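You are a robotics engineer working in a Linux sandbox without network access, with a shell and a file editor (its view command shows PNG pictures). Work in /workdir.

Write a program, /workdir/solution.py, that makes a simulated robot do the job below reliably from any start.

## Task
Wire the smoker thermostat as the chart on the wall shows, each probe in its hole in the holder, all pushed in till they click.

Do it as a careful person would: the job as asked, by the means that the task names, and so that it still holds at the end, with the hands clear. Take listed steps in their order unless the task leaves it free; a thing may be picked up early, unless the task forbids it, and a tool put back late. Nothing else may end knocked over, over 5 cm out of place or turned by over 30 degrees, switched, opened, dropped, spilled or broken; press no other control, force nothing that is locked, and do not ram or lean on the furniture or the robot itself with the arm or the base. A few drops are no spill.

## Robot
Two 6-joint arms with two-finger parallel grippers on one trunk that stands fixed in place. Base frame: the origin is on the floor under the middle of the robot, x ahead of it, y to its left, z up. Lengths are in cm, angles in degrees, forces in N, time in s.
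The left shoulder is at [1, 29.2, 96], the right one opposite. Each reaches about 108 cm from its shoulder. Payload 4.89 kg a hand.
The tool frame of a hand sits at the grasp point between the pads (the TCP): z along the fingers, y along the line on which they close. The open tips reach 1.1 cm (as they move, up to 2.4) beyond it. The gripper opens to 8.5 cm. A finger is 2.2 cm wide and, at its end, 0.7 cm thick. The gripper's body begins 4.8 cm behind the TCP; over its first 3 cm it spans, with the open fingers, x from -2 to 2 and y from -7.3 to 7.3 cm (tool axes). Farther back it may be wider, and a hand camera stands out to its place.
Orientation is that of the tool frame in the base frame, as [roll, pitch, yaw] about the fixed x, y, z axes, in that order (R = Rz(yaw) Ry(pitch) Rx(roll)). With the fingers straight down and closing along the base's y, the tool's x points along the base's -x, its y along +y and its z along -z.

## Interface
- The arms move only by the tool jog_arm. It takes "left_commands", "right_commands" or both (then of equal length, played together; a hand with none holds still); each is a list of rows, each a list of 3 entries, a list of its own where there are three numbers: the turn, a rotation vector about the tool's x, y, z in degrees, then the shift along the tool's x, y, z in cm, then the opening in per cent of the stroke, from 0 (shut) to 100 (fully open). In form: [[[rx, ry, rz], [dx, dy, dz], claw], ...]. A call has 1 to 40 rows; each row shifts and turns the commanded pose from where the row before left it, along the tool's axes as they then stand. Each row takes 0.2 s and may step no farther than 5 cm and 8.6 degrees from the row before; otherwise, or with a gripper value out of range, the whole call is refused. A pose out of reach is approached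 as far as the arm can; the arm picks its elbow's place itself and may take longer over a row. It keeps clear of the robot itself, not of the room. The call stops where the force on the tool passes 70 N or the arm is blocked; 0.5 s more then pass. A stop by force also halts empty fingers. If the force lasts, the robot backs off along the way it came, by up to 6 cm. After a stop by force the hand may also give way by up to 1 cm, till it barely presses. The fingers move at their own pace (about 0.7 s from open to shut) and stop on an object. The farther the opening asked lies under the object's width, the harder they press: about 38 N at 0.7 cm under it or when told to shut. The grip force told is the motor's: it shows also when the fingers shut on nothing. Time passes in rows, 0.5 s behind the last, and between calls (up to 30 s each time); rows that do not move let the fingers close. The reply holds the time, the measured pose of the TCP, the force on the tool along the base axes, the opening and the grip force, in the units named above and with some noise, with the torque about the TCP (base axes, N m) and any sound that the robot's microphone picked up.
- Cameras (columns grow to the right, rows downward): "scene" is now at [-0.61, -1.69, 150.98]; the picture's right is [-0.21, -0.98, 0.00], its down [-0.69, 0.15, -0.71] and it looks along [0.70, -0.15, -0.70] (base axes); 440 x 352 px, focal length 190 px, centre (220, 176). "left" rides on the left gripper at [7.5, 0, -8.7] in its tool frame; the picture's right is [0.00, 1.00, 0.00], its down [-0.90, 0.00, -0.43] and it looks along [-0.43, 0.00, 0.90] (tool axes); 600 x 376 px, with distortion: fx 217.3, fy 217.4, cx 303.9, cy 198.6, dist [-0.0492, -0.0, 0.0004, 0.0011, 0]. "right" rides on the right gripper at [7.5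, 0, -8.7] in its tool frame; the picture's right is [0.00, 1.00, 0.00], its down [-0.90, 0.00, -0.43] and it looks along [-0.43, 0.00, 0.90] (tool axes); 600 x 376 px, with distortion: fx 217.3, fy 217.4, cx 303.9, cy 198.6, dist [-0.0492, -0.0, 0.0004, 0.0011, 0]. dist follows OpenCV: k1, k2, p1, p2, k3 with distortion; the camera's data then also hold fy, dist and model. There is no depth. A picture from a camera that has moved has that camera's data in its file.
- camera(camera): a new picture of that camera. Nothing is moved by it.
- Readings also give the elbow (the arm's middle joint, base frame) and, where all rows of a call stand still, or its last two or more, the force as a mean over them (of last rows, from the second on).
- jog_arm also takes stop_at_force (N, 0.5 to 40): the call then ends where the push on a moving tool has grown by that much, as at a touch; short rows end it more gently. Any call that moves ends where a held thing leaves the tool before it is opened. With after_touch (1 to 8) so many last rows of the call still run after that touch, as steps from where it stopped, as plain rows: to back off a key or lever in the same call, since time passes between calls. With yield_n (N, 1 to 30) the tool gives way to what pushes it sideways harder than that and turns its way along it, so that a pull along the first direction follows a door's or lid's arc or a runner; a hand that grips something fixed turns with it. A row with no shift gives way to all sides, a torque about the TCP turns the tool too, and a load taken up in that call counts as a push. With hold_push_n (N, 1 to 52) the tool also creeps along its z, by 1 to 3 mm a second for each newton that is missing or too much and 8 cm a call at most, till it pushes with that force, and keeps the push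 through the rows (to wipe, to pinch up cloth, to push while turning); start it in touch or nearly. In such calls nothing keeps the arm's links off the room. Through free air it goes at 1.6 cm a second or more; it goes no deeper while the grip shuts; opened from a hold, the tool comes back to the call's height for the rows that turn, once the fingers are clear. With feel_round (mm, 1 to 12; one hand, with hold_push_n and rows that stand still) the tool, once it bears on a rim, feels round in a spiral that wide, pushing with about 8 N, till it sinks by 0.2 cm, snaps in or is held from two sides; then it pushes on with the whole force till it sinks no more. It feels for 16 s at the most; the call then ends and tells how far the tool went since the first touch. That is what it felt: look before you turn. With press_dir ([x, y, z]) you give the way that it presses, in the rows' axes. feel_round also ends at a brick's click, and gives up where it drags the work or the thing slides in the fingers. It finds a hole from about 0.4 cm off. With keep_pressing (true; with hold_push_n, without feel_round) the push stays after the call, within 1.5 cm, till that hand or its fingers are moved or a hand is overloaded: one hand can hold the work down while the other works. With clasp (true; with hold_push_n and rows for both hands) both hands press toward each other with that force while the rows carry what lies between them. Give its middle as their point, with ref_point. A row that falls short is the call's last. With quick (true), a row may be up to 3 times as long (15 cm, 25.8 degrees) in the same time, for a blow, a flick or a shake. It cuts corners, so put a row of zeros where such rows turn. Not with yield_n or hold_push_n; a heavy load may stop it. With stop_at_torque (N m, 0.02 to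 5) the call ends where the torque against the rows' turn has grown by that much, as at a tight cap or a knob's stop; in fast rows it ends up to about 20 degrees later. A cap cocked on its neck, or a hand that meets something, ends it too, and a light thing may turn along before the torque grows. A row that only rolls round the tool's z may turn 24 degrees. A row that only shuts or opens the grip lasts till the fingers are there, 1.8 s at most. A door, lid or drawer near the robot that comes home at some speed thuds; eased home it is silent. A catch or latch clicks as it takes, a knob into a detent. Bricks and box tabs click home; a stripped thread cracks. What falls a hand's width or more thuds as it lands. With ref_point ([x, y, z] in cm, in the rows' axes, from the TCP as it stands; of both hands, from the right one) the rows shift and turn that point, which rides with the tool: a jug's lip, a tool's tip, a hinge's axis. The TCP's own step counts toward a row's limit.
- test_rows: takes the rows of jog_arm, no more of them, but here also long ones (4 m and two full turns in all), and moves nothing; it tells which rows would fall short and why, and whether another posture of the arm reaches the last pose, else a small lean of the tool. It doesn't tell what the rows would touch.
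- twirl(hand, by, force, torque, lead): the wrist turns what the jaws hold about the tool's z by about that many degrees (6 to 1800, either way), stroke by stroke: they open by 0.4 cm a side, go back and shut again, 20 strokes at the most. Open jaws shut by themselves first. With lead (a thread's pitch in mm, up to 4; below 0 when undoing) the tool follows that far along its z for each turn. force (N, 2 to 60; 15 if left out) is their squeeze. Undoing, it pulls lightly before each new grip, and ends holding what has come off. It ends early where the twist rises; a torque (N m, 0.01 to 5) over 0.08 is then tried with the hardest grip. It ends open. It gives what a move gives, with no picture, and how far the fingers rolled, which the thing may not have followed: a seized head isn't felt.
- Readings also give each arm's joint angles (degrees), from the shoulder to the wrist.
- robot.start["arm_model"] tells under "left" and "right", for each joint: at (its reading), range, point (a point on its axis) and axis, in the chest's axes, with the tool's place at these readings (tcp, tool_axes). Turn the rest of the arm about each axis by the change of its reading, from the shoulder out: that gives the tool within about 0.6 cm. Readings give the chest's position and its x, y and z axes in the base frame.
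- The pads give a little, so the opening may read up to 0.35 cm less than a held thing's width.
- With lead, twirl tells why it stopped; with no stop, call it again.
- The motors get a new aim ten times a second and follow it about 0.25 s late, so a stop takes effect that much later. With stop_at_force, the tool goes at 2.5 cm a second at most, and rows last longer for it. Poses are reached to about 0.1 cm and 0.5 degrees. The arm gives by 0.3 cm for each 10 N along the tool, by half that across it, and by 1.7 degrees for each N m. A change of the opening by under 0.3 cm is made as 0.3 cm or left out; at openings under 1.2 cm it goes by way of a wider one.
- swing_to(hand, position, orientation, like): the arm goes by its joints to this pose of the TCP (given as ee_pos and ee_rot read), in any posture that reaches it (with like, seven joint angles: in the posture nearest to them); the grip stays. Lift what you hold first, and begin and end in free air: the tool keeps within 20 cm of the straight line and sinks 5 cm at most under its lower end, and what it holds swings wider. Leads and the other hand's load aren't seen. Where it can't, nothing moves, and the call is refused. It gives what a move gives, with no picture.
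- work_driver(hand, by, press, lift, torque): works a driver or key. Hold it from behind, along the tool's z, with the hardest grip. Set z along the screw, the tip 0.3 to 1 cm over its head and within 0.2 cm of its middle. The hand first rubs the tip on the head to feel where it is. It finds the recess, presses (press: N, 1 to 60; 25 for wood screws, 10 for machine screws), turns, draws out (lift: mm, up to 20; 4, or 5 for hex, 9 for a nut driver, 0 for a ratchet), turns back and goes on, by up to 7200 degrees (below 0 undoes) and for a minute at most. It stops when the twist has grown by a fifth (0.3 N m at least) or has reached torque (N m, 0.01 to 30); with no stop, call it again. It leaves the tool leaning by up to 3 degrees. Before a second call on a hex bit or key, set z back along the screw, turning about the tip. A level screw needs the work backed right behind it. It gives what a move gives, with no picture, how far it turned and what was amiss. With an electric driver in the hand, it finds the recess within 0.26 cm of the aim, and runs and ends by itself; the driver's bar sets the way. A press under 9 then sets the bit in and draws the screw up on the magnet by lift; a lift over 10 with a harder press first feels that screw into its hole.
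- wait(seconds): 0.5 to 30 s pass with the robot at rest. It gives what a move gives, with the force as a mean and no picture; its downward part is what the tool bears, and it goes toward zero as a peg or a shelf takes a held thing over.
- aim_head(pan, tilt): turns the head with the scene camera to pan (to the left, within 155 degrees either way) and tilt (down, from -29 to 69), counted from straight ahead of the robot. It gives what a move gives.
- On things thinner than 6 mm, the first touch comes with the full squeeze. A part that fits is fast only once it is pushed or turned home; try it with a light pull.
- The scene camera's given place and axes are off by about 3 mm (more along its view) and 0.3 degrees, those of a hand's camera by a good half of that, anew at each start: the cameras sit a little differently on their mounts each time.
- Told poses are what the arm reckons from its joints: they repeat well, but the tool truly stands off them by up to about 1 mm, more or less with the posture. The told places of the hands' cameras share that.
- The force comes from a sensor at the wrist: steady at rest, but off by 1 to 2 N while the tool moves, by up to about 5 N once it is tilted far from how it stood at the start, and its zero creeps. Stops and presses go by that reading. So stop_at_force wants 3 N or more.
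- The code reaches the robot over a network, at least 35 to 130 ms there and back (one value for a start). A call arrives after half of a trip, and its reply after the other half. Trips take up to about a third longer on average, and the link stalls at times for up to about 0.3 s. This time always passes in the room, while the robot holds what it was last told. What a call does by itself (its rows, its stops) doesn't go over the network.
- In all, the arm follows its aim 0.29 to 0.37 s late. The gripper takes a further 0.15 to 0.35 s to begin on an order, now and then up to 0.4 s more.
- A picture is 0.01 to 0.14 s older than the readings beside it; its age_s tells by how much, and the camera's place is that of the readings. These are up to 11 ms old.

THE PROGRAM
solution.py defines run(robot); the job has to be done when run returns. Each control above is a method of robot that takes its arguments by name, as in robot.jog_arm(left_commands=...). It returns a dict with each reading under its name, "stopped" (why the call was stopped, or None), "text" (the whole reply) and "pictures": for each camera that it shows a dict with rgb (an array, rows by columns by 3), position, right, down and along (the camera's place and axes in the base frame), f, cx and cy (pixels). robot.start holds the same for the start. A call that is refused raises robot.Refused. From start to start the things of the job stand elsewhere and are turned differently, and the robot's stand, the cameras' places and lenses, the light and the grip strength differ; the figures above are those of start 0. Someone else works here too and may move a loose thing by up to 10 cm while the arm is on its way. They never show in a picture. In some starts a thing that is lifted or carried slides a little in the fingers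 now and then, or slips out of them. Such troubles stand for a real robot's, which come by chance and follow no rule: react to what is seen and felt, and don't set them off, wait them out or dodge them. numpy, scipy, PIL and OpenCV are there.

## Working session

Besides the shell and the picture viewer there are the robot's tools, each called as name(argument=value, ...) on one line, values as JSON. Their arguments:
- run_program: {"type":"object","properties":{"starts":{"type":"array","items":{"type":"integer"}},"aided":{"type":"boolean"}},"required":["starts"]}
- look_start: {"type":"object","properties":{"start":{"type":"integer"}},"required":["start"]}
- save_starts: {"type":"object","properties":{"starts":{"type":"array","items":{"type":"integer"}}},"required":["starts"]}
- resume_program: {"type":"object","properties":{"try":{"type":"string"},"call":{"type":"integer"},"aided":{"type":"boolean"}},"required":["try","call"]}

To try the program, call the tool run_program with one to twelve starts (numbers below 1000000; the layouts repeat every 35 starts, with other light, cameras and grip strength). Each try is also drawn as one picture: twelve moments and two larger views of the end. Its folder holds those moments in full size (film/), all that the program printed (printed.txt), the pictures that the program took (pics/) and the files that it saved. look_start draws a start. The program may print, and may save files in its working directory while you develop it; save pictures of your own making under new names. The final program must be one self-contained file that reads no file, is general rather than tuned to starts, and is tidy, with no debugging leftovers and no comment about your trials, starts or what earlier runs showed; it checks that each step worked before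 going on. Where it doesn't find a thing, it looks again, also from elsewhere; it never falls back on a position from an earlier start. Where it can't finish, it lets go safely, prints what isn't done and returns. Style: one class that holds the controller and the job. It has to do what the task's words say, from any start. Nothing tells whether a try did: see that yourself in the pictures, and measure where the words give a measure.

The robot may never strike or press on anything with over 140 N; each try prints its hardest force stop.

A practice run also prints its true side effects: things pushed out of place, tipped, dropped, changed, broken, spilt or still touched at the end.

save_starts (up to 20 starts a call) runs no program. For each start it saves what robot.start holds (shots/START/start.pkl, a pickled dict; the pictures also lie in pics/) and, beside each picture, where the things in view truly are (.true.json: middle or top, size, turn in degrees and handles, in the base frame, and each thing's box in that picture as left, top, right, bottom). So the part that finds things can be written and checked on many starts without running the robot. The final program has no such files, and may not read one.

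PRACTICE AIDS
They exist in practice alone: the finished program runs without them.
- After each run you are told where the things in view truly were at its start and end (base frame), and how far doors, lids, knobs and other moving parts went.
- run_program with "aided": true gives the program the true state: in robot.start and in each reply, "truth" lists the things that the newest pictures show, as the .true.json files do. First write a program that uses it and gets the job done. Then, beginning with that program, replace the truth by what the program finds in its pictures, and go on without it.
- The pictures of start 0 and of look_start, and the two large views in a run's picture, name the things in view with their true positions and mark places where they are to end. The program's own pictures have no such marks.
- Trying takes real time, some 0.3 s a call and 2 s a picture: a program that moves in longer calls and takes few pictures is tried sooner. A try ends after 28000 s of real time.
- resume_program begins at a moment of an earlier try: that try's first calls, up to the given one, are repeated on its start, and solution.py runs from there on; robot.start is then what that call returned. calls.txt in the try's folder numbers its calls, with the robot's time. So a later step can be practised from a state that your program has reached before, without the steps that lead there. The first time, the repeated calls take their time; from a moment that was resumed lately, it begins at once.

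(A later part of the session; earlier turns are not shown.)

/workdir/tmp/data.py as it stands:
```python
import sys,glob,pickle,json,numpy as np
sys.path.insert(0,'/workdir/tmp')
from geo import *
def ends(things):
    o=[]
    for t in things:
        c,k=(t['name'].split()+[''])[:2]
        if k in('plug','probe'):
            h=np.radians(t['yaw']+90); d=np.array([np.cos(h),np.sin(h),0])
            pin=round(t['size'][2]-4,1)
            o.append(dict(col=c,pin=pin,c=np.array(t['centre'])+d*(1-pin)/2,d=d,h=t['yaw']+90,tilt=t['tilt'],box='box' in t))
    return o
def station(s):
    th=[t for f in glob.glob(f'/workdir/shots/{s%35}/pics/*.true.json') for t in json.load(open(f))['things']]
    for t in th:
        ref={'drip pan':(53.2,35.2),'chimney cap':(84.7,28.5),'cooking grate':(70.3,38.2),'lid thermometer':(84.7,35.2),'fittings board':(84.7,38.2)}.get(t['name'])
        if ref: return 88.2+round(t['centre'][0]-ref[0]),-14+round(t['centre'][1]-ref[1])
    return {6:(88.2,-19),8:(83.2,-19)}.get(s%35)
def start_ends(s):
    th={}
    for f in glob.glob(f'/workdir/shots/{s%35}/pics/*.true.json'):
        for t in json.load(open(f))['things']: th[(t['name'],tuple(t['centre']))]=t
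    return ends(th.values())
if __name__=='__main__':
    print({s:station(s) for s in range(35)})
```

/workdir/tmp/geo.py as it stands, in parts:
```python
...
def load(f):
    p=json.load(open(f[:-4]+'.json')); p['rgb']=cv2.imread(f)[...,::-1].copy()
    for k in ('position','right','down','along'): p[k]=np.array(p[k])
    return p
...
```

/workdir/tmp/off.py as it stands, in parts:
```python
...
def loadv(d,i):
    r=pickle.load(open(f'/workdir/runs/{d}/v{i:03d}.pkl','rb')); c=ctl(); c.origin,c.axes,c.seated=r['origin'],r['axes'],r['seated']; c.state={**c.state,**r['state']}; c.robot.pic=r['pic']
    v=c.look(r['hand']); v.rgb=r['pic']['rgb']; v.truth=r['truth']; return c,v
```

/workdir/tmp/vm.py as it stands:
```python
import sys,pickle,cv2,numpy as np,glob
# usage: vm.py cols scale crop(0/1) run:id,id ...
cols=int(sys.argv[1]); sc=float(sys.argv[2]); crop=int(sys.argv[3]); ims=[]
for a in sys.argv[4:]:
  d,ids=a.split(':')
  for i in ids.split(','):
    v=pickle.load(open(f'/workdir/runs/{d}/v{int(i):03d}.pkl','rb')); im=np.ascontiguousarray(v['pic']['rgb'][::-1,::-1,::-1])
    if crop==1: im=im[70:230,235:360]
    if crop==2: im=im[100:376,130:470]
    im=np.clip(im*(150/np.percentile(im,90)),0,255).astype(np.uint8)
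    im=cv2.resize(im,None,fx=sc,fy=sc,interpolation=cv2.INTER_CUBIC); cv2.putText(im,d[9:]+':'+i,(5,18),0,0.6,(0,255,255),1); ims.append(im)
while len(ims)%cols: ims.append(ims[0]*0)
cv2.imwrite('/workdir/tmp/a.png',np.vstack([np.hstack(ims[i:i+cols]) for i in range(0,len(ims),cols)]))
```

run_program(starts=[0,2,17,23,7,9,15,21,8,12], aided=true)

```text
start 0: the program ran to its end; ended at 1557 s after 751 calls; force stops 0; side effects: none; picture: runs/013_start0/film.png
truly, at the start (base frame, cm): black lead middle [62.2, 12.0, 74.2]; black plug middle [72.0, 12.5, 74.7], turned -102.0 degrees; black plug middle [70.9, 7.5, 74.7], turned -102.0 degrees; white lead middle [72.6, -1.5, 74.3]; white plug middle [79.8, 5.2, 74.7], turned -62.0 degrees; white plug middle [82.2, 0.6, 74.7], turned -62.0 degrees; red lead middle [67.2, -15.0, 74.3]; red plug middle [74.7, -7.8, 74.7], turned -60.0 degrees; red probe middle [77.5, -12.2, 74.7], turned -60.0 degrees; blue lead middle [70.3, -20.1, 74.4]; blue plug middle [80.1, -23.5, 74.7], turned -123.0 degrees; blue probe middle [77.5, -28.0, 74.7], turned -123.0 degrees; yellow lead middle [82.1, -45.2, 74.3]; yellow plug middle [91.4, -40.6, 74.7], turned -78.0 degrees; yellow probe middle [92.8, -45.6, 74.7], turned -78.0 degrees; drip pan middle [53.2, 35.2, 76.1], turned 0.0 degrees
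truly, at the end (base frame, cm): black lead middle [77.9, 2.9, 76.9]; black plug middle [86.5, 12.0, 79.0], turned -90.0 degrees; black plug middle [86.5, -6.4, 79.0], turned -90.0 degrees; white lead middle [77.4, -4.2, 76.5]; white plug middle [86.5, 1.8, 79.0], turned -90.0 degrees; white plug middle [86.5, -10.2, 79.0], turned -90.0 degrees; red lead middle [83.7, -25.8, 78.5]; red plug middle [86.7, -14.0, 79.0], turned -90.0 degrees; red probe middle [88.5, -32.2, 79.0], turned 95.0 degrees; blue lead middle [82.3, -28.1, 78.5]; blue plug middle [86.7, -17.8, 79.0], turned -89.0 degrees; blue probe middle [88.4, -36.4, 79.0], turned -90.0 degrees; yellow lead middle [80.1, -24.1, 77.1]; yellow plug middle [86.7, -21.6, 79.0], turned 90.0 degrees
blue lead: clicked into FLAT
blue lead: clicked into HOLDER C
yellow lead: clicked into HOLDER A
yellow lead: clicked into POINT
red lead: clicked into PIT
white lead: clicked into FAN
white lead: clicked into BLOWER
black lead: clicked into BATTERY
black lead: clicked into POWER
red lead: clicked into HOLDER B
stopped: dev limit
all five leads are wired
calls 751 pics 113 clock 1556.6

start 2: the program ran to its end; ended at 790 s after 368 calls; force stops 0; side effects: none; picture: runs/013_start2/film.png
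truly, at the start (base frame, cm): black lead middle [64.8, 12.2, 74.2]; black plug middle [74.6, 13.7, 74.7], turned -97.0 degrees; black plug middle [74.0, 8.5, 74.7], turned -97.0 degrees; white lead middle [67.7, -1.4, 74.3]; white plug middle [76.6, 2.7, 74.7], turned -79.0 degrees; white plug middle [77.6, -1.9, 74.7], turned -82.0 degrees; red lead middle [66.6, -10.4, 74.3]; red plug middle [77.0, -8.9, 74.7], turned -95.0 degrees; red probe middle [76.5, -14.1, 74.7], turned -98.0 degrees; blue lead middle [63.1, -18.1, 74.4]; blue plug middle [73.4, -18.6, 74.7], turned -107.0 degrees; blue probe middle [72.2, -23.6, 74.7], turned -108.0 degrees; yellow lead middle [72.5, -27.4, 74.5]; yellow plug middle [83.2, -28.7, 74.7], turned -126.0 degrees; yellow probe middle [80.4, -33.1, 74.7], turned -126.0 degrees; drip pan middle [53.2, 35.2, 76.1], turned 0.0 degrees
truly, at the end (base frame, cm): black lead middle [77.9, 2.9, 76.8]; black plug middle [86.5, 12.0, 79.0], turned -90.0 degrees; black plug middle [86.5, -6.4, 79.0], turned -90.0 degrees; white lead middle [77.5, -4.2, 76.4]; white plug middle [86.5, 1.8, 79.0], turned -90.0 degrees; white plug middle [86.5, -10.2, 79.0], turned -90.0 degrees; red lead middle [79.8, -24.2, 76.1]; red plug middle [86.7, -14.0, 79.0], turned -89.0 degrees; red probe middle [88.5, -32.2, 79.0], turned -90.0 degrees; blue lead middle [78.9, -27.1, 76.1]; blue plug middle [86.7, -17.8, 79.0], turned -89.0 degrees; blue probe middle [88.5, -36.4, 79.0], turned -90.0 degrees; yellow lead middle [78.3, -27.5, 77.3]; yellow plug middle [86.7, -21.6, 79.0], turned -90.0 degrees; drip pan middle [53.2, 35.2, 76.1], turned 0.0 degrees; cooking grate middle [70.3, 38.2, 75.9], turned -90.0 degrees
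blue lead: clicked into FLAT
blue lead: clicked into HOLDER C
yellow lead: clicked into POINT
yellow lead: clicked into HOLDER A
red lead: clicked into PIT
red lead: clicked into HOLDER B
white lead: clicked into FAN
white lead: clicked into BLOWER
black lead: clicked into BATTERY
black lead: clicked into POWER
all five leads are wired
calls 368 pics 63 clock 789.7

start 17: the program ran to its end; ended at 833 s after 394 calls; force stops 0; side effects: none; picture: runs/013_start17/film.png
truly, at the start (base frame, cm): black lead middle [61.9, 8.1, 74.3]; black plug middle [71.2, 11.3, 74.7], turned -86.0 degrees; black plug middle [71.6, 6.2, 74.7], turned -86.0 degrees; white lead middle [66.1, -4.1, 74.3]; white plug middle [75.8, -2.6, 74.7], turned -97.0 degrees; white plug middle [75.2, -7.7, 74.7], turned -97.0 degrees; red lead middle [65.6, -15.4, 74.3]; red plug middle [75.8, -13.4, 74.7], turned -94.0 degrees; red probe middle [75.8, -18.6, 74.7], turned -93.0 degrees; blue lead middle [62.3, -23.8, 74.5]; blue plug middle [72.1, -26.1, 74.7], turned -118.0 degrees; blue probe middle [70.3, -31.1, 74.7], turned -117.0 degrees; yellow lead middle [65.0, -48.1, 74.3]; yellow plug middle [73.7, -42.4, 74.7], turned -71.0 degrees; yellow probe middle [75.6, -47.2, 74.7], turned -71.0 degrees; drip pan middle [48.2, 30.2, 76.1], turned 0.0 degrees
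truly, at the end (base frame, cm): black lead middle [72.9, -2.3, 76.8]; black plug middle [81.5, 7.0, 79.0], turned -89.0 degrees; black plug middle [81.5, -11.4, 79.0], turned -90.0 degrees; white lead middle [72.4, -9.2, 76.5]; white plug middle [81.5, -3.2, 79.0], turned -90.0 degrees; white plug middle [81.5, -15.2, 79.0], turned -90.0 degrees; red lead middle [73.9, -28.4, 76.2]; red plug middle [81.7, -19.0, 79.0], turned -90.0 degrees; red probe middle [83.5, -37.2, 79.0], turned -90.0 degrees; blue lead middle [73.9, -31.5, 77.1]; blue plug middle [81.7, -22.8, 79.0], turned -90.0 degrees; blue probe middle [83.5, -41.4, 79.0], turned -90.0 degrees; yellow lead middle [72.5, -30.2, 77.7]; yellow plug middle [81.7, -26.6, 79.0], turned -90.0 degrees; drip pan middle [48.2, 30.2, 76.1], turned 0.0 degrees; cooking grate middle [65.3, 33.2, 75.9], turned -90.0 degrees
blue lead: clicked into FLAT
blue lead: clicked into HOLDER C
yellow lead: clicked into POINT
yellow lead: clicked into HOLDER A
red lead: clicked into HOLDER B
red lead: clicked into PIT
white lead: clicked into FAN
white lead: clicked into BLOWER
black lead: clicked into POWER
black lead: clicked into BATTERY
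all five leads are wired
calls 394 pics 65 clock 833.1

start 23: the program ran to its end; ended at 898 s after 399 calls; force stops 0; side effects: none; picture: runs/013_start23/film.png
truly, at the start (base frame, cm): black lead middle [63.9, 17.2, 74.3]; black plug middle [73.6, 15.3, 74.7], turned -116.0 degrees; black plug middle [71.3, 10.7, 74.7], turned -116.0 degrees; white lead middle [60.6, -6.0, 74.4]; white plug middle [68.2, 1.2, 74.7], turned -54.0 degrees; white plug middle [70.0, -4.6, 74.7], turned -64.0 degrees; red lead middle [61.3, -6.6, 74.4]; red plug middle [71.4, -9.8, 74.7], turned -122.0 degrees; red probe middle [68.5, -14.1, 74.7], turned -117.0 degrees; blue lead middle [58.4, -28.3, 74.3]; blue plug middle [67.9, -24.2, 74.7], turned -80.0 degrees; blue probe middle [69.0, -29.3, 74.7], turned -81.0 degrees; yellow lead middle [63.5, -33.9, 74.3]; yellow plug middle [73.8, -34.7, 74.7], turned -108.0 degrees; yellow probe middle [72.4, -39.7, 74.7], turned -109.0 degrees; chimney cap middle [74.7, 28.5, 76.6], turned -90.0 degrees
truly, at the end (base frame, cm): black lead middle [68.0, 2.7, 76.7]; black plug middle [76.5, 12.0, 79.0], turned -90.0 degrees; black plug middle [76.5, -6.4, 79.0], turned -90.0 degrees; white lead middle [71.0, -8.4, 76.7]; white plug middle [76.5, 1.8, 79.0], turned -89.0 degrees; white plug middle [76.5, -10.2, 79.0], turned -90.0 degrees; red lead middle [68.5, -23.1, 76.8]; red plug middle [76.7, -14.0, 79.0], turned -90.0 degrees; red probe middle [78.5, -32.2, 79.0], turned -90.0 degrees; blue lead middle [69.0, -27.4, 76.3]; blue plug middle [76.7, -17.8, 79.0], turned -90.0 degrees; blue probe middle [78.5, -36.4, 79.0], turned -90.0 degrees; yellow lead middle [69.0, -24.4, 77.5]; yellow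 plug middle [76.7, -21.6, 79.0], turned -97.0 degrees; yellow probe middle [78.5, -28.0, 79.0], turned -90.0 degrees; drip pan middle [43.2, 35.2, 76.1], turned 0.0 degrees
blue lead: clicked into FLAT
blue lead: clicked into HOLDER C
yellow lead: clicked into HOLDER A
yellow lead: clicked into POINT
red lead: clicked into HOLDER B
red lead: clicked into PIT
white lead: clicked into BLOWER
white lead: clicked into FAN
black lead: clicked into POWER
black lead: clicked into BATTERY
all five leads are wired
calls 399 pics 67 clock 897.7

start 7: the program ran to its end; ended at 1275 s after 604 calls; force stops 0; side effects: none; picture: runs/013_start7/film.png
truly, at the start (base frame, cm): black lead middle [63.3, 14.5, 74.3]; black plug middle [73.1, 15.2, 74.7], turned -101.0 degrees; black plug middle [72.1, 10.1, 74.7], turned -101.0 degrees; white lead middle [60.0, 4.3, 74.2]; white plug middle [69.8, 4.0, 74.7], turned -107.0 degrees; white plug middle [68.3, -1.0, 74.7], turned -107.0 degrees; red lead middle [65.1, -14.8, 74.3]; red plug middle [75.3, -13.0, 74.7], turned -94.0 degrees; red probe middle [75.3, -18.2, 74.7], turned -94.0 degrees; blue lead middle [64.9, -24.2, 74.3]; blue plug middle [75.7, -24.0, 74.7], turned -99.0 degrees; blue probe middle [73.9, -29.0, 74.7], turned -103.0 degrees; yellow lead middle [65.2, -34.0, 74.3]; yellow plug middle [75.1, -37.6, 74.7], turned -117.0 degrees; yellow probe middle [72.3, -41.7, 74.7], turned -125.0 degrees; drip pan middle [48.2, 35.2, 76.1], turned 0.0 degrees
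truly, at the end (base frame, cm): black lead middle [72.9, 2.7, 76.9]; black plug middle [81.5, 12.0, 79.0], turned -90.0 degrees; black plug middle [81.5, -6.4, 79.0], turned -90.0 degrees; white lead middle [72.4, -4.2, 76.6]; white plug middle [81.5, 1.8, 79.0], turned -90.0 degrees; white plug middle [81.5, -10.2, 79.0], turned -90.0 degrees; red lead middle [73.2, -22.5, 78.4]; red plug middle [81.7, -14.0, 79.0], turned -90.0 degrees; red probe middle [83.5, -32.2, 79.0], turned -90.0 degrees; blue lead middle [75.5, -25.8, 78.6]; blue plug middle [81.7, -17.8, 79.0], turned -90.0 degrees; blue probe middle [83.5, -36.4, 79.0], turned -90.0 degrees; yellow lead middle [74.3, -24.3, 77.5]; yellow plug middle [81.7, -21.6, 79.0], turned 98.0 degrees; yellow probe middle [83.5, -28.0, 79.0], turned -90.0 degrees; drip pan middle [48.2, 35.2, 76.1], turned 0.0 degrees
blue lead: clicked into HOLDER C
blue lead: clicked into FLAT
yellow lead: clicked into HOLDER A
yellow lead: clicked into POINT
red lead: clicked into PIT
red lead: clicked into HOLDER B
white lead: clicked into FAN
white lead: clicked into BLOWER
black lead: clicked into POWER
black lead: clicked into BATTERY
all five leads are wired
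calls 604 pics 84 clock 1274.6

start 9: the program ran to its end; ended at 730 s after 340 calls; force stops 0; side effects: none; picture: runs/013_start9/film.png
truly, at the start (base frame, cm): black lead middle [73.7, 15.7, 74.3]; black plug middle [83.3, 13.4, 74.7], turned -119.0 degrees; black plug middle [80.8, 8.9, 74.7], turned -119.0 degrees; white lead middle [71.1, 5.8, 74.3]; white plug middle [80.3, 2.3, 74.7], turned -126.0 degrees; white plug middle [77.3, -1.9, 74.7], turned -126.0 degrees; red lead middle [68.1, -19.5, 74.4]; red plug middle [74.9, -11.8, 74.7], turned -54.0 degrees; red probe middle [78.2, -15.7, 74.7], turned -56.0 degrees; blue lead middle [68.7, -22.5, 74.4]; blue plug middle [79.1, -23.4, 74.7], turned -106.0 degrees; blue probe middle [77.5, -28.5, 74.7], turned -110.0 degrees; yellow lead middle [76.4, -47.1, 74.3]; yellow plug middle [84.2, -40.4, 74.7], turned -63.0 degrees; yellow probe middle [86.8, -44.8, 74.7], turned -63.0 degrees; drip pan middle [53.2, 35.2, 76.1], turned 0.0 degrees
truly, at the end (base frame, cm): black lead middle [78.0, 2.9, 76.8]; black plug middle [86.5, 12.0, 79.0], turned -90.0 degrees; black plug middle [86.5, -6.4, 79.0], turned -90.0 degrees; white lead middle [77.4, -4.2, 76.4]; white plug middle [86.5, 1.8, 79.0], turned -90.0 degrees; white plug middle [86.5, -10.2, 79.0], turned -90.0 degrees; red lead middle [79.6, -24.0, 76.3]; red plug middle [86.7, -14.0, 79.0], turned -90.0 degrees; red probe middle [88.5, -32.2, 79.0], turned -90.0 degrees; blue lead middle [78.8, -27.4, 76.3]; blue plug middle [86.7, -17.8, 79.0], turned -89.0 degrees; blue probe middle [88.5, -36.4, 79.0], turned -90.0 degrees; yellow lead middle [77.8, -26.2, 76.9]; yellow plug middle [86.7, -21.6,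 79.0], turned -90.0 degrees; drip pan middle [53.2, 35.2, 76.1], turned 0.0 degrees; cooking grate middle [70.3, 38.2, 75.9], turned -90.0 degrees
blue lead: clicked into FLAT
blue lead: clicked into HOLDER C
yellow lead: clicked into POINT
yellow lead: clicked into HOLDER A
red lead: clicked into PIT
red lead: clicked into HOLDER B
white lead: clicked into FAN
white lead: clicked into BLOWER
black lead: clicked into BATTERY
black lead: clicked into POWER
all five leads are wired
calls 340 pics 63 clock 730.0

start 15: the program ran to its end; ended at 657 s after 304 calls; force stops 0; side effects: none; picture: runs/013_start15/film.png
truly, at the start (base frame, cm): black lead middle [73.5, 4.9, 74.3]; black plug middle [80.1, 12.2, 74.7], turned -58.0 degrees; black plug middle [82.9, 7.8, 74.7], turned -58.0 degrees; white lead middle [65.9, -3.1, 74.3]; white plug middle [75.6, -1.0, 74.7], turned -93.0 degrees; white plug middle [75.3, -6.2, 74.7], turned -93.0 degrees; red lead middle [70.0, -11.4, 74.3]; red plug middle [80.3, -11.9, 74.7], turned -106.0 degrees; red probe middle [79.2, -17.0, 74.7], turned -106.0 degrees; blue lead middle [72.6, -21.0, 74.3]; blue plug middle [82.8, -22.7, 74.7], turned -113.0 degrees; blue probe middle [81.0, -27.5, 74.7], turned -113.0 degrees; yellow lead middle [77.7, -48.7, 74.3]; yellow plug middle [85.0, -41.3, 74.7], turned -58.0 degrees; yellow probe middle [88.0, -45.6, 74.7], turned -58.0 degrees; drip pan middle [53.2, 35.2, 76.1], turned 0.0 degrees
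truly, at the end (base frame, cm): black lead middle [78.0, 2.8, 76.7]; black plug middle [86.5, 12.0, 79.0], turned -90.0 degrees; black plug middle [86.5, -6.4, 79.0], turned -90.0 degrees; white lead middle [77.5, -4.7, 76.4]; white plug middle [86.5, 1.8, 79.0], turned -90.0 degrees; white plug middle [86.5, -10.2, 79.0], turned -90.0 degrees; red lead middle [78.6, -23.6, 76.9]; red plug middle [86.7, -14.0, 79.0], turned -90.0 degrees; red probe middle [88.5, -32.2, 79.0], turned -90.0 degrees; blue lead middle [78.6, -27.2, 76.6]; blue plug middle [86.7, -17.8, 79.0], turned -90.0 degrees; blue probe middle [88.5, -36.4, 79.0], turned -90.0 degrees; yellow lead middle [77.6, -25.0, 77.1]; yellow plug middle [86.7, -21.6, 79.0], turned -90.0 degrees; drip pan middle [53.2, 35.2, 76.1], turned 0.0 degrees; cooking grate middle [70.3, 38.2, 75.9], turned -90.0 degrees
blue lead: clicked into FLAT
blue lead: clicked into HOLDER C
yellow lead: clicked into POINT
yellow lead: clicked into HOLDER A
red lead: clicked into HOLDER B
red lead: clicked into PIT
white lead: clicked into FAN
white lead: clicked into BLOWER
black lead: clicked into BATTERY
black lead: clicked into POWER
all five leads are wired
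calls 304 pics 59 clock 657.4

start 21: the program ran to its end; ended at 12 s after 9 calls; force stops 0; side effects: none; picture: runs/013_start21/film.png
truly, at the start (base frame, cm): black lead middle [68.2, 12.7, 74.4]; black plug middle [76.8, 17.5, 74.7], turned -75.0 degrees; black plug middle [77.9, 12.5, 74.7], turned -78.0 degrees; white lead middle [67.0, 3.4, 74.3]; white plug middle [76.6, 1.2, 74.7], turned -119.0 degrees; white plug middle [74.2, -3.4, 74.7], turned -118.0 degrees; red lead middle [71.1, -8.7, 74.3]; red probe middle [80.5, -13.8, 74.7], turned -104.0 degrees; blue lead middle [66.3, -20.2, 74.3]; blue plug middle [76.2, -23.0, 74.7], turned -120.0 degrees; blue probe middle [73.9, -27.7, 74.7], turned -120.0 degrees; yellow lead middle [80.5, -40.4, 74.3]; yellow plug middle [90.8, -40.5, 74.7], turned -104.0 degrees; yellow probe middle [89.9, -45.6, 74.7], turned -104.0 degrees; drip pan middle [53.2, 35.2, 76.1], turned 0.0 degrees; cooking grate middle [70.3, 38.2, 75.9], turned -90.0 degrees
truly, at the end (base frame, cm): black lead middle [68.2, 12.7, 74.4]; black plug middle [76.8, 17.5, 74.7], turned -75.0 degrees; black plug middle [77.9, 12.5, 74.7], turned -78.0 degrees; white lead middle [67.0, 3.4, 74.3]; white plug middle [76.6, 1.2, 74.7], turned -119.0 degrees; white plug middle [74.2, -3.4, 74.7], turned -118.0 degrees; red lead middle [71.1, -8.7, 74.3]; red plug middle [81.4, -8.7, 74.7], turned -104.0 degrees; red probe middle [80.5, -13.8, 74.7], turned -104.0 degrees; blue lead middle [66.3, -20.2, 74.3]; blue plug middle [76.2, -23.0, 74.7], turned -120.0 degrees; blue probe middle [73.9, -27.7, 74.7], turned -120.0 degrees; yellow lead middle [80.5, -40.4, 74.3]; yellow plug middle [90.8, -40.5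, 74.7], turned -104.0 degrees; yellow probe middle [89.9, -45.6, 74.7], turned -104.0 degrees
stopped: the sockets were not found
not done: blue lead in FLAT, blue lead in HOLDER C, yellow lead in POINT, yellow lead in HOLDER A, red lead in PIT, red lead in HOLDER B, white lead in FAN, white lead in BLOWER, black lead in POWER, black lead in BATTERY
calls 9 pics 4 clock 12.3

start 8: the program ran to its end; ended at 831 s after 386 calls; force stops 0; side effects: none; picture: runs/013_start8/film.png
truly, at the start (base frame, cm): black lead middle [63.7, 10.8, 74.3]; black plug middle [73.1, 7.7, 74.7], turned -123.0 degrees; black plug middle [70.2, 3.4, 74.7], turned -124.0 degrees; white lead middle [68.3, 2.2, 74.3]; white plug middle [77.9, 0.2, 74.7], turned -117.0 degrees; white plug middle [75.6, -4.4, 74.7], turned -117.0 degrees; red lead middle [67.7, -13.9, 74.3]; red plug middle [78.0, -14.2, 74.7], turned -105.0 degrees; red probe middle [77.0, -19.3, 74.7], turned -105.0 degrees; blue lead middle [61.1, -26.4, 74.3]; blue plug middle [71.5, -25.9, 74.7], turned -101.0 degrees; blue probe middle [70.8, -31.1, 74.7], turned -101.0 degrees; yellow lead middle [55.4, -41.3, 74.1]; yellow plug middle [64.8, -36.8, 74.7], turned -78.0 degrees; yellow probe middle [66.1, -41.8, 74.7], turned -78.0 degrees
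truly, at the end (base frame, cm): black lead middle [72.9, -2.1, 77.0]; black plug middle [81.5, 7.0, 79.0], turned -89.0 degrees; black plug middle [81.4, -11.4, 79.1], turned -91.0 degrees; white lead middle [72.5, -9.2, 76.3]; white plug middle [81.5, -3.2, 79.0], turned -90.0 degrees; white plug middle [81.5, -15.2, 79.0], turned -90.0 degrees; red lead middle [73.5, -29.1, 77.4]; red plug middle [81.7, -19.0, 79.0], turned -90.0 degrees; red probe middle [83.5, -37.2, 79.0], turned -90.0 degrees; blue lead middle [73.7, -32.2, 76.6]; blue plug middle [81.7, -22.8, 79.0], turned -90.0 degrees; blue probe middle [83.5, -41.4, 79.0], turned -90.0 degrees; yellow lead middle [72.8, -30.0, 76.5]; yellow plug middle [81.7, -26.6, 79.0], turned -90.0 degrees; drip pan middle [48.2, 30.2, 76.1], turned 0.0 degrees; cooking grate middle [65.3, 33.2, 75.9], turned -90.0 degrees
blue lead: clicked into FLAT
blue lead: clicked into HOLDER C
yellow lead: clicked into POINT
yellow lead: clicked into HOLDER A
red lead: clicked into HOLDER B
red lead: clicked into PIT
white lead: clicked into FAN
white lead: clicked into BLOWER
black lead: clicked into BATTERY
black lead: clicked into POWER
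all five leads are wired
calls 386 pics 66 clock 830.5

start 12: the program ran to its end; ended at 656 s after 297 calls; force stops 0; side effects: none; picture: runs/013_start12/film.png
truly, at the start (base frame, cm): black lead middle [55.9, 13.9, 74.1]; black plug middle [65.8, 14.3, 74.7], turned -103.0 degrees; black plug middle [64.6, 9.3, 74.7], turned -103.0 degrees; white lead middle [67.2, 8.4, 74.3]; white plug middle [77.0, 9.7, 74.7], turned -98.0 degrees; white plug middle [76.2, 4.5, 74.7], turned -98.0 degrees; red lead middle [63.9, -10.0, 74.3]; red plug middle [74.1, -11.5, 74.7], turned -112.0 degrees; red probe middle [72.5, -16.4, 74.7], turned -112.0 degrees; blue lead middle [63.0, -25.8, 74.3]; blue plug middle [73.0, -23.4, 74.7], turned -90.0 degrees; blue probe middle [73.3, -28.6, 74.7], turned -90.0 degrees; yellow lead middle [64.5, -45.5, 74.3]; yellow plug middle [71.7, -38.0, 74.7], turned -57.0 degrees; yellow probe middle [74.7, -42.2, 74.7], turned -57.0 degrees; drip pan middle [48.2, 35.2, 76.1], turned 0.0 degrees
truly, at the end (base frame, cm): black lead middle [73.0, 3.0, 76.7]; black plug middle [81.5, 12.0, 79.0], turned -90.0 degrees; black plug middle [81.5, -6.4, 79.0], turned -90.0 degrees; white lead middle [72.5, -4.0, 76.3]; white plug middle [81.5, 1.8, 79.0], turned -90.0 degrees; white plug middle [81.5, -10.2, 79.0], turned -90.0 degrees; red lead middle [73.4, -23.5, 77.3]; red plug middle [81.7, -14.0, 79.0], turned -90.0 degrees; red probe middle [83.5, -32.2, 79.0], turned -90.0 degrees; blue lead middle [73.6, -27.2, 76.7]; blue plug middle [81.7, -17.8, 79.0], turned -90.0 degrees; blue probe middle [83.5, -36.4, 79.0], turned -90.0 degrees; yellow lead middle [72.8, -25.0, 76.7]; yellow plug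 middle [81.7, -21.6, 79.0], turned -90.0 degrees; yellow probe middle [83.5, -28.0, 79.0], turned -90.0 degrees; drip pan middle [48.2, 35.2, 76.1], turned 0.0 degrees
blue lead: clicked into FLAT
blue lead: clicked into HOLDER C
yellow lead: clicked into POINT
yellow lead: clicked into HOLDER A
red lead: clicked into HOLDER B
red lead: clicked into PIT
white lead: clicked into FAN
white lead: clicked into BLOWER
black lead: clicked into BATTERY
black lead: clicked into POWER
all five leads are wired
calls 297 pics 54 clock 656.1
```

```bash
cd /workdir; python3 tmp/sum.py 013; cat runs/013_start21/log.txt; python3 tmp/vm.py 2 1 0 013_start21:0,1,2,3
```

```text
013_start0 | room put#33 snag#36 snag#40 snag#41 put#54 snag#56 put#71 snag#77 snag#78 put#90 snag#96 put#108 snag#110 | blu FLA(h-32)x4 C(h-38) | yel A(h-3 c) POI(h-50) | red PIT(h73) B(h76 c)x3FAIL#269 put#269 snag#291 B(h1 e2.5 c)x0FAIL#291 put#291 snag#293 snag#312 B(h4 c)x0FAIL#312 put#312 snag#313 snag#331 B(h5 c)x0FAIL#331 put#331 snag#332 snag#350 B(h6 c)x0FAIL#350 put#350 snag#351 snag#371 B(h6 e4.5 c)x0FAIL#371 put#371 snag#372 snag#392 B(h7 e2.5 c)x0FAIL#392 put#392 snag#394 snag#414 B(h10 e2.5 c)x0FAIL#414 put#414 snag#416 | whi FAN(h27) BLO(h46) | bla BAT(h-12) POW(h-66) | insp P P P P P | red snag#571 B(h2 s-15 c)x0FAIL#571 put#571 snag#573 snag#591 B(h-9 s-15 c)x0FAIL#591 put#591 snag#593 snag#613 B(h5 e2.5 c)x0FAIL#613 put#613 snag#615 snag#636 B(h15 e3.0 c)x0FAIL#636 put#636 snag#638 snag#658 B(h31 e4.5)x0FAIL#658 put#658 snag#659 snag#680 B(h38 e2.5)x0FAIL#680 put#680 snag#681 snag#700 B(h43 e2.5)x0FAIL#700 put#700 snag#701 B(h37 s-15) | insp P P == ['all five leads are wired', 'calls 751 pics 113 clock 1556.6']
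013_start12 | room put#31 put#48 snag#50 | blu snag#54 FLA(h-0) C(h-41) | yel POI(h28) A(h-81) | red B(h-24) PIT(h49 s-15) | whi FAN(h-9) BLO(h41) | bla BAT(h28) POW(h-40) | insp == ['all five leads are wired', 'calls 297 pics 54 clock 656.1']
013_start15 | room put#31 snag#43 APP#43 snag#48 APP#48 snag#53 APP#53 snag#58 APP#58 | blu FLA(h-22) C(h-25) | yel POI(h-2) A(h-76) | red B(h-18 c) PIT(h63) | whi FAN(h-12) BLO(h-7) | bla BAT(h33) POW(h12) | insp == ['all five leads are wired', 'calls 304 pics 59 clock 657.4']
013_start17 | room put#31 snag#36 put#48 snag#54 put#66 snag#72 snag#73 snag#80 APP#80 snag#86 APP#86 | blu FLA(h-28) C(h-48)x11FAIL#162 put#162 C(h48) | yel POI(h12) A(h-69) | red B(h36 s-15) PIT(h70) | whi FAN(h-6) BLO(h32) | bla POW(h4) BAT(h72) | insp == ['all five leads are wired', 'calls 394 pics 65 clock 833.1']
013_start2 | room put#31 snag#33 put#48 snag#50 put#65 snag#67 put#85 snag#92 snag#93 put#105 | blu snag#111 snag#112 FLA(h-16) C(h-55) | yel POI(h23 e4.5) A(h-78) | red PIT(h63) B(h72 c) | whi FAN(h7) BLO(h49) | bla BAT(h-6) POW(h-45) | insp == ['all five leads are wired', 'calls 368 pics 63 clock 789.7']
013_start21  == ['not done: blue lead in FLAT, blue lead in HOLDER C, yellow lead in POINT, yellow lead in HOLDER A, red lead in PIT, red lead in HOLDER B, white lead in FAN, white lead in BLOWER, black lead in POWER, black lead in BATTERY', 'calls 9 pics 4 clock 12.3']
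013_start23 | room put#31 snag#34 snag#38 snag#39 put#51 snag#56 put#68 snag#71 snag#75 put#87 snag#89 snag#93 put#106 snag#108 | blu snag#112 FLA(h10) C(h-40) | yel A(h-2) POI(h-18) | red B(h-29) PIT(h52) | whi BLO(h72) FAN(h69)x6FAIL#312 put#312 FAN(h7) | bla POW(h-26) BAT(h37 s-15) | insp == ['all five leads are wired', 'calls 399 pics 67 clock 897.7']
013_start7 | room put#31 snag#33 put#48 snag#54 put#67 snag#73 put#88 snag#93 put#108 snag#110 | blu C(h-14)x7 FLA(h39) | yel A(h2) POI(h-30 s15)x13FAIL#254 put#254 PICK#271 drag#285 snag#287 snag#291 POI(h6 s15)x6FAIL#327 put#327 POI(h6 c) | red PIT(h-3) snag#397 B(h-11 e4.5 c)x0FAIL#397 put#397 snag#399 B(h-35 e4.5 c)FAIL#432 put#432 B(h-21 e3.0 c) | whi FAN(h-17) BLO(h55) | bla POW(h-10) BAT(h63) | insp P P P P P == ['all five leads are wired', 'calls 604 pics 84 clock 1274.6']
013_start8 | room put#31 snag#37 put#49 snag#55 put#67 snag#73 put#87 snag#93 put#105 | blu snag#111 FLA(h-10) C(h-49) | yel POI(h56) A(h-69) | red B(h-17) put#245 PIT(h41) | whi FAN(h-28) BLO(h3) | bla BAT(h-24) POW(h-55)x5 | insp == ['all five leads are wired', 'calls 386 pics 66 clock 830.5']
013_start9 | room put#31 snag#43 APP#43 snag#48 APP#48 snag#53 APP#53 snag#58 APP#58 | blu FLA(h-15) C(h-34) | yel POI(h2)x3FAIL#133 POI(h29) A(h-75) | red PIT(h63) B(h74 c) | whi FAN(h-37) BLO(h30) | bla BAT(h-28) POW(h-20) | insp == ['all five leads are wired', 'calls 340 pics 63 clock 730.0']
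> locate #0
   . #1 t2 l n4 g- p[57.96  8.05 27.03] h0 F[ 0.   0.7 -0.4] op8.53  
  look v000 #2 left [57.96  8.05 27.03]
< find_battery #2 None
   . #3 t4 l n5 g- p[53.97 21.99 27.04] h-0 F[ 0.   0.7 -0.4] op8.53  
  look v001 #4 left [53.97 21.99 27.04]
< find_battery #4 None
   . #5 t6 l n9 g- p[54.05 -4.01 26.94] h0 F[-0.6  1.2 -0.6] op8.53  
  look v002 #6 left [54.05 -4.01 26.94]
< find_battery #6 None
   . #7 t8 l n6 g- p[45.06 10.03 27.03] h-0 F[ 0.4  0.6 -0.6] op8.53  
  look v003 #8 left [45.06 10.03 27.03]
< find_battery #8 None
   . #9 t12 l n28 g- p[ 5.82 29.32 30.24] h-0 F[ 0.   0.4 -0.6] op8.53  
origin [ 0.  0. 74.] []
```

View /workdir/tmp/a.png

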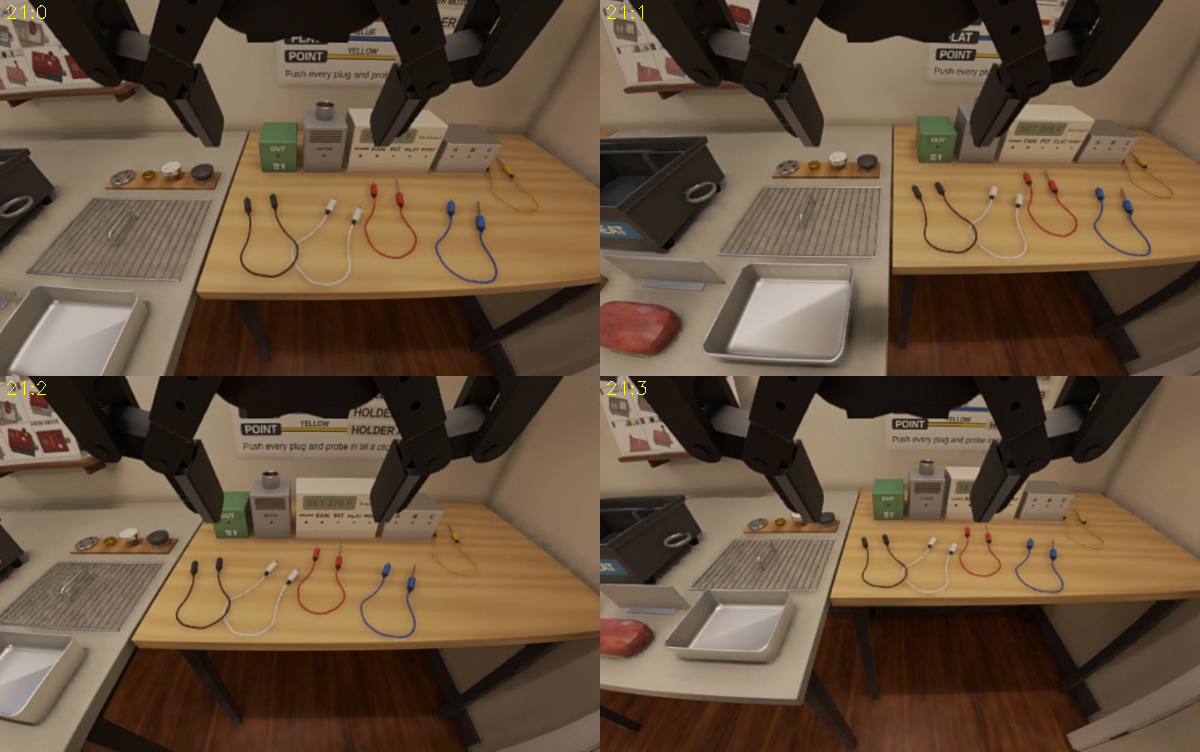

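```bash
cd /workdir; python3 - <<'E'
import sys; sys.path[:0]=['/workdir/tmp']
from off import *
import cv2
for i in (0,1,3):
    c,view=loadv('013_start21',i)
    red, green, blue = np.moveaxis(view.log, -1, 0)
    mask = ((green - red > 0.03) & (green - blue > 0.2) & (green > 3.3)).astype(np.uint8)
    count, labels, stats, _ = cv2.connectedComponentsWithStats(cv2.morphologyEx(mask, cv2.MORPH_OPEN, np.ones((3, 3))))
    for label in range(1,count):
        blob=labels==label
        rays = c.rays(view, *np.nonzero(blob)[::-1])
        foot, top = (view.eye + rays * (height - view.eye[2]) / rays[:, 2:] for height in (0.0, 8.5))
        front, back = np.percentile(foot[:, 0], 0.5), np.percentile(top[:, 0], 99.5)
        right, left = np.percentile(foot[foot[:, 0] < front + 2, 1], [1, 99])
        print(i,stats[label],front,back,right,left,rays[:,2].max(),np.mean((green-red)[blob]),np.mean((green-blue)[blob]))
    if i==0: print((green-red)[200:256:4,315:330:4],(green-blue)[200:256:4,315:330:4])
E
grep -A75 "> make_room" runs/013_start8/log.txt | cut -c1-200 | sed -n 1,48p
```

```text
0 [ 303  206   37   47 1496] 88.66573034822873 95.74876959192322 8.01664445723958 15.81425432043246 -0.4290405026168531 0.15205123 0.42376333
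[[-0.27 -0.27 -0.28 -0.27]
 [-0.11 -0.1  -0.12 -0.1 ]
 [-0.03  0.   -0.06  0.06]
 [ 0.03  0.04 -0.02  0.07]
 [ 0.12  0.12  0.11  0.12]
 [ 0.13  0.11  0.08  0.13]
 [ 0.1   0.1   0.08  0.05]
 [ 0.03  0.04  0.01  0.  ]
 [ 0.15  0.17  0.17  0.15]
 [ 0.22  0.21  0.22  0.22]
 [ 0.22  0.22  0.22  0.23]
 [ 0.22  0.22  0.22  0.22]
 [ 0.22  0.22  0.22  0.23]
 [ 0.13  0.13  0.13  0.13]] [[0.46 0.46 0.48 0.48]
 [0.53 0.54 0.54 0.53]
 [0.29 0.41 0.27 0.45]
 [0.37 0.42 0.32 0.42]
 [0.48 0.47 0.47 0.48]
 [0.47 0.45 0.45 0.47]
 [0.44 0.41 0.39 0.37]
 [0.33 0.32 0.3  0.3 ]
 [0.42 0.42 0.42 0.43]
 [0.38 0.39 0.39 0.39]
 [0.38 0.39 0.39 0.39]
 [0.38 0.39 0.39 0.39]
 [0.39 0.38 0.39 0.39]
 [0.37 0.37 0.37 0.37]]
1 [ 243  215   39   44 1366] 88.51241995070326 95.44181273585366 7.576787047250878 15.441977487896429 -0.39599528192539796 0.14750277 0.42129415
3 [ 297  234   30   39 1009] 88.7982732272817 95.62493018650943 7.870172949156081 15.722654872840842 -0.35420128016123337 0.13373452 0.4261362
> make_room #18 yellow
> search #18 yellow 2
   . #19 t39 r n2 g6.0 p[-11.63 -16.05  15.47] h0 F[ 0.4  0.1 -0.9] op8.53  
   . #20 t40 r n4 g- p[-11.97 -10.81  20.99] h-0 F[-0.2  0.5 -0.7] op8.53  
  look v005 #21 right [-11.97 -10.81  20.99]
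  found end[yellow [-18.58 -17.83   0.68] h12 p0 m1.00 pin0.01] true pin1.4 err[-0.22  0.08 -0.02] dh0 tilt90
  found end[yellow [-18.99 -23.14   0.68] h10 p0 m0.99 pin0.22] true pin5.0 err[-0.15  0.14 -0.02] dh-2 tilt90
< search #21 (view, (end[yellow [-18.58 -17.83   0.68] h12 p0 m1.00 pin0.01], end[yellow [-18.99 -23.14   0.68] h10 p0 m0.99 pin0.22]))
< plan #21 grip[right yellow->HOLDER A at [-19.23 -23.18   0.68] h10 skew0 t15 en0.0 cov? flip0 behind0.0 op3.0 direct1 cost7.1]
   . #22 t44 r n5 g- p[-10.74 -23.12  20.01] h0 F[-0.2  0.5 -0.1] op8.53  
  look v006 #23 right [-10.74 -23.12  20.01]
  found end[yellow [-18.99 -23.18   0.68] h11 p0 m0.86 pin0.10] true pin5.0 err[-0.16  0.1  -0.02] dh-1 tilt90
< plan #23 grip[right yellow->HOLDER A at [-19.23 -23.22   0.68] h11 skew0 t15 en0.0 cov? flip0 behind0.0 op3.0 direct1 cost0.0]
   . #24 t46 r n1 g- p[-10.75 -23.1   19.99] h0 F[0.2 0.5 0. ] op2.95  
   . #25 t48 r n4 g- p[-19.76 -23.31  15.46] h11 F[0.4 0.2 0. ] op2.95  
   . #26 t51 r n2 g5.0 p[-19.76 -23.31   9.69] h11 F[0.1 0.3 0.1] op2.95  
  look v007 #27 right [-19.76 -23.31   9.69]
  found end[yellow [-19.   -23.18   0.68] h11 p0 m0.94 pin0.18] true pin5.0 err[-0.17  0.1  -0.02] dh-1 tilt90
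< approach #27 grip[right yellow->HOLDER A at [-19.24 -23.23   0.68] h11 skew0 t15 en0.0 covFalse flip0 behind0.0 op3.0 direct1 cost0.0]
   . #28 t53 r n1 g5.0 p[-19.71 -23.3    8.3 ] h11 F[0.2 0.1 0.4] op2.95  
   . #29 t55 r n2 g5.0 p[-19.78 -23.3    4.35] h11 F[0.  0.1 0.4] op2.95  
   . #30 t57 r n7 g5.0 p[-19.8  -23.29   2.7 ] h11 F[0.2 0.1 0.3] op2.95  
   . #31 t58 r n1 g- p[-19.8  -23.28   2.7 ] h11 F[0.  0.3 0.4] op1.37  
< pick #31 True
> put_down #31 view grip[right yellow->HOLDER A at [-19.24 -23.23   0.68] h11 skew0 t15 en0.0 covFalse flip0 behind0.0 op3.0 direct1 cost0.0] -35.0 0.05
   . #32 t63 r n3 g6.0 p[-19.84 -23.3   11.05] h11 F[ 0.1  0.  -0.5] op1.37  
   . #33 t68 r n4 g6.0 p[-11.6  -30.24  11.16] h0 F[ 0.1  0.5 -0.3] op1.37  
   . #34 t71 r n3 g5.0 p[-11.52 -30.35   4.23] h0 F[0.3 0.2 0.3] op1.37  
   . #35 t73 r n5 g5.0 p[-11.5  -30.41   2.71] h0 F[ 0.1  0.4 -0.4] op1.37  
   . #36 t74 r n1 g- p[-11.5  -30.4    2.67] h0 F[0.  0.3 0.2] op2.95  
< put_down #36 None
> search #36 yellow 2
   . #37 t77 r n5 g6.0 p[-12.57 -29.96   5.96] h0 F[0.3 1.2 0.3] op2.95 STOP stopped in row 2 (right hand): the arm was blocked (forearm  
   . #38 t81 r n4 g6.0 p[-15.13 -29.95  15.47] h0 F[ 0.3  0.3 -0.3] op2.95  
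   . #39 t84 r n7 g- p[-12.06 -10.89  20.99] h-0 F[ 0.3 -0.1 -0.2] op2.95  
  look v008 #40 right [-12.06 -10.89  20.99]
  found end[yellow [-10.71 -30.25   0.68] h-1 p0 m1.00 pin0.20] true pin5.0 err[-0.22  0.1  -0.02] dh-3 tilt90
  found end[yellow [-17.55 -18.29   0.68] h54 p0 m0.95 pin0.00] true pin1.4 err[-0.17  0.03 -0.02] dh0 tilt90
< search #40 (view, (end[yellow [-10.71 -30.25   0.68] h-1 p0 m1.00 pin0.20], end[yellow [-17.55 -18.29   0.68] h54 p0 m0.95 pin0.00]))
< plan #40 grip[right yellow->HOLDER A at [-10.96 -30.25   0.68] h-16 skew-15 t15 en0.0 cov? flip0 behind0.0 op3.0 direct1 cost8.8]
   . #41 t88 r n8 g- p[ -2.43 -30.24  20.04] h0 F[0.2 1.  0.1] op2.95  
  look v009 #42 right [ -2.43 -30.24  20.04]
  found end[yellow [-10.67 -30.34   0.68] h1 p0 m0.90 pin0.14] true pin5.0 err[-0.17  0.02 -0.02] dh-1 tilt90
< plan #42 grip[right yellow->HOLDER A at [-10.92 -30.34   0.68] h-14 skew-15 t15 en0.0 cov? flip0 behind0.0 op3.0 direct1 cost1.0]
   . #43 t90 r n4 g- p[-11.5  -30.23  15.49] h-14 F[ 0.3 -0.3  0.1] op2.95  
   . #44 t93 r n2 g5.0 p[-11.45 -30.27   9.69] h-14 F[0.  0.2 0. ] op2.95  
  look v010 #45 right [-11.45 -30.27   9.69]
  found end[yellow [-10.65 -30.25   0.68] h0 p0 m0.95 pin0.14] true pin5.0 err[-0.16  0.1  -0.02] dh-2 tilt90
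```

```bash
cd /workdir; grep -h "STOP" runs/013*/log.txt | grep -v "force on the tool" | cut -c1-170 | awk 'NR%4==1' | head -24; grep -n "blocked" runs/013_start8/calls.txt | head -3; head -c 900 runs/013_start8/calls.txt; echo; python3 - <<'E'
import pickle
v=pickle.load(open('/workdir/runs/013_start8/v010.pkl','rb')); s=v['state']; print({k:s[k] for k in s if k.startswith('right')}); print(s['text'][:600])
E
```

```text
   . #36 t74 r n2 g6.0 p[ -9.76 -31.4   10.83] h-4 F[ 0.2 -0.4 -0.9] op1.36 STOP stopped in row 1 (right hand): the arm was blocked (forearm  
   . #77 t164 r n5 g6.0 p[-12.51 -28.4    6.11] h1 F[ 1.   0.5 -0.2] op2.96 STOP stopped in row 2 (right hand): the arm was blocked (forearm  
   . #50 t112 r n11 g6.0 p[-10.94 -24.93  11.19] h32 F[ 1.2 -0.8 -0.5] op1.40 STOP stopped in row 5 (right hand): the arm was blocked (forearm  
   . #53 t109 r n4 g- p[-11.28 -30.37  16.56] h-12 F[ 0.5 -0.2 -0.6] op3.03 STOP stopped in row 4 (right hand): the arm was blocked; the comm 
   . #54 t104 r n5 g6.0 p[-11.47 -28.92   4.32] h0 F[-0.6 -0.6  0.3] op2.96 STOP stopped in row 2 (right hand): the arm was blocked (forearm  
   . #86 t170 r n4 g- p[-10.92 -30.51  15.72] h-1 F[-0.4 -1.  -0.2] op2.96 STOP stopped in row 4 (right hand): the arm was blocked; the comm 
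   . #90 t189 r n3 g5.0 p[-11.33 -28.35  10.41] h0 F[ 0.  -0.1  0.9] op1.37 STOP stopped in row 1 (right hand): the arm was blocked (forearm  
   . #112 t232 r n5 g6.0 p[-12.05 -26.91   6.  ] h1 F[-0.7  0.6  1.5] op2.96 STOP stopped in row 2 (right hand): the arm was blocked; the comm 
   . #54 t116 r n3 g5.0 p[-11.25 -29.9   10.81] h0 F[0.6 0.2 0.1] op1.36 STOP stopped in row 1 (right hand): the arm was blocked (forearm  
   . #89 t195 r n5 g6.0 p[-10.69 -29.04  10.9 ] h0 F[ 0.2 -0.5 -0.1] op1.40 STOP stopped in row 5 (right hand): the arm was blocked (forearm  
   . #33 t65 r n10 g6.0 p[-13.19 -26.92  10.95] h-0 F[-0.1  0.2 -1.2] op1.41 STOP stopped in row 10 (right hand): the arm was blocked (forearm 
   . #110 t227 r n1 g6.0 p[-12.86 -26.86  11.04] h1 F[-0.4 -0.1 -2. ] op1.41 STOP stopped in row 1 (right hand): the arm was blocked (forearm  
   . #93 t195 r n5 g6.0 p[-12.18 -29.99   5.12] h1 F[ 0.   0.3 -0.6] op2.95 STOP stopped in row 2 (right hand): the arm was blocked (forearm  
   . #53 t110 r n4 g- p[-11.43 -30.37  16.54] h-13 F[ 0.6 -0.3 -0.1] op3.05 STOP stopped in row 4 (right hand): the arm was blocked; the comm 
1 1.9 s jog_arm
2 2.0 s camera
3 4.1 s jog_arm
4 6.8 s jog_arm
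5 7.0 s camera
6 10.0 s jog_arm
7 11.9 s jog_arm
8 14.7 s jog_arm
9 14.8 s camera
10 17.9 s jog_arm
11 21.8 s jog_arm
12 25.4 s jog_arm
13 28.2 s jog_arm
14 28.3 s camera
15 31.3 s jog_arm
16 33.1 s jog_arm
17 35.8 s jog_arm
18 36.0 s camera
19 39.0 s jog_arm
20 40.5 s jog_arm
21 40.7 s camera
22 44.1 s jog_arm
23 44.2 s camera
24 46.2 s jog_arm
25 47.7 s jog_arm
26 50.8 s jog_arm
27 50.9 s camera
28 52.6 s jog_arm
29 54.9 s jog_arm
30 57.0 s jog_arm
31 58.5 s jog_arm
32 62.6 s jog_arm
33 67.8 s jog_arm
34 71.3 s jog_arm
35 73.0 s jog_arm
36 74.3 s jog_arm
37 76.7 s jog_arm
38 81.3 s jog_arm
39 83.5 s jog_arm
40 83.6 s camera
41 87.5 s jog_arm
42 87.6 s camera
43 89.7 s jog_arm
44 92.7 s jog_arm
45 92.8 s camera
46 94.7 s jog_arm
47 96.9 s jog_arm
48 99.0 s jog_arm
49 100.5 s jog_arm
50 104.6 s jog_arm
51 106.1 s jog_arm
52 1
{'right_ee_pos': [71.55, -49.19, 83.69], 'right_ee_rot': [-180.0, 15.0, 165.8], 'right_contact_force': [0.0, 0.2, 0.0], 'right_ft_torque': [-0.04, 0.01, -0.01], 'right_opening': 2.95, 'right_grasp_force': 0.0, 'right_joint angles': [-18.4, 30.2, 0.0, 105.9, 151.1, 88.9, -4.1], 'right_elbow': [26.5, -48.1, 132.69], "right joints allow a turn about the tool's z of": [180.0, -170.0]}
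clock: 92.7
left_ee_pos: [54.9, 27.07, 107.08]
left_ee_rot: [-180.0, -0.1, 179.7]
left_contact_force: [0.7, 0.7, 0.2]
left_ft_torque: [-0.1, 0.09, -0.02]
left_opening: 8.53
left_grasp_force: 0.1
left_joint angles: [1.8, 1.1, 0.0, 99.4, 100.5, 90.0, 1.5]
left_elbow: [6.78, 41.31, 138.5]
right_ee_pos: [71.55, -49.19, 83.69]
right_ee_rot: [-180.0, 15.0, 165.8]
right_contact_force: [0.0, 0.2, 0.0]
right_ft_torque: [-0.04, 0.01, -0.01]
right_opening: 2.95
right_grasp_force: 0.0
right_joint angles: [-18.4, 30.2, 0.0, 105.9, 151.1, 88.9, -4.1]
right_elbow: [26.5, -48.1, 132.69]
right joints allow a t
```

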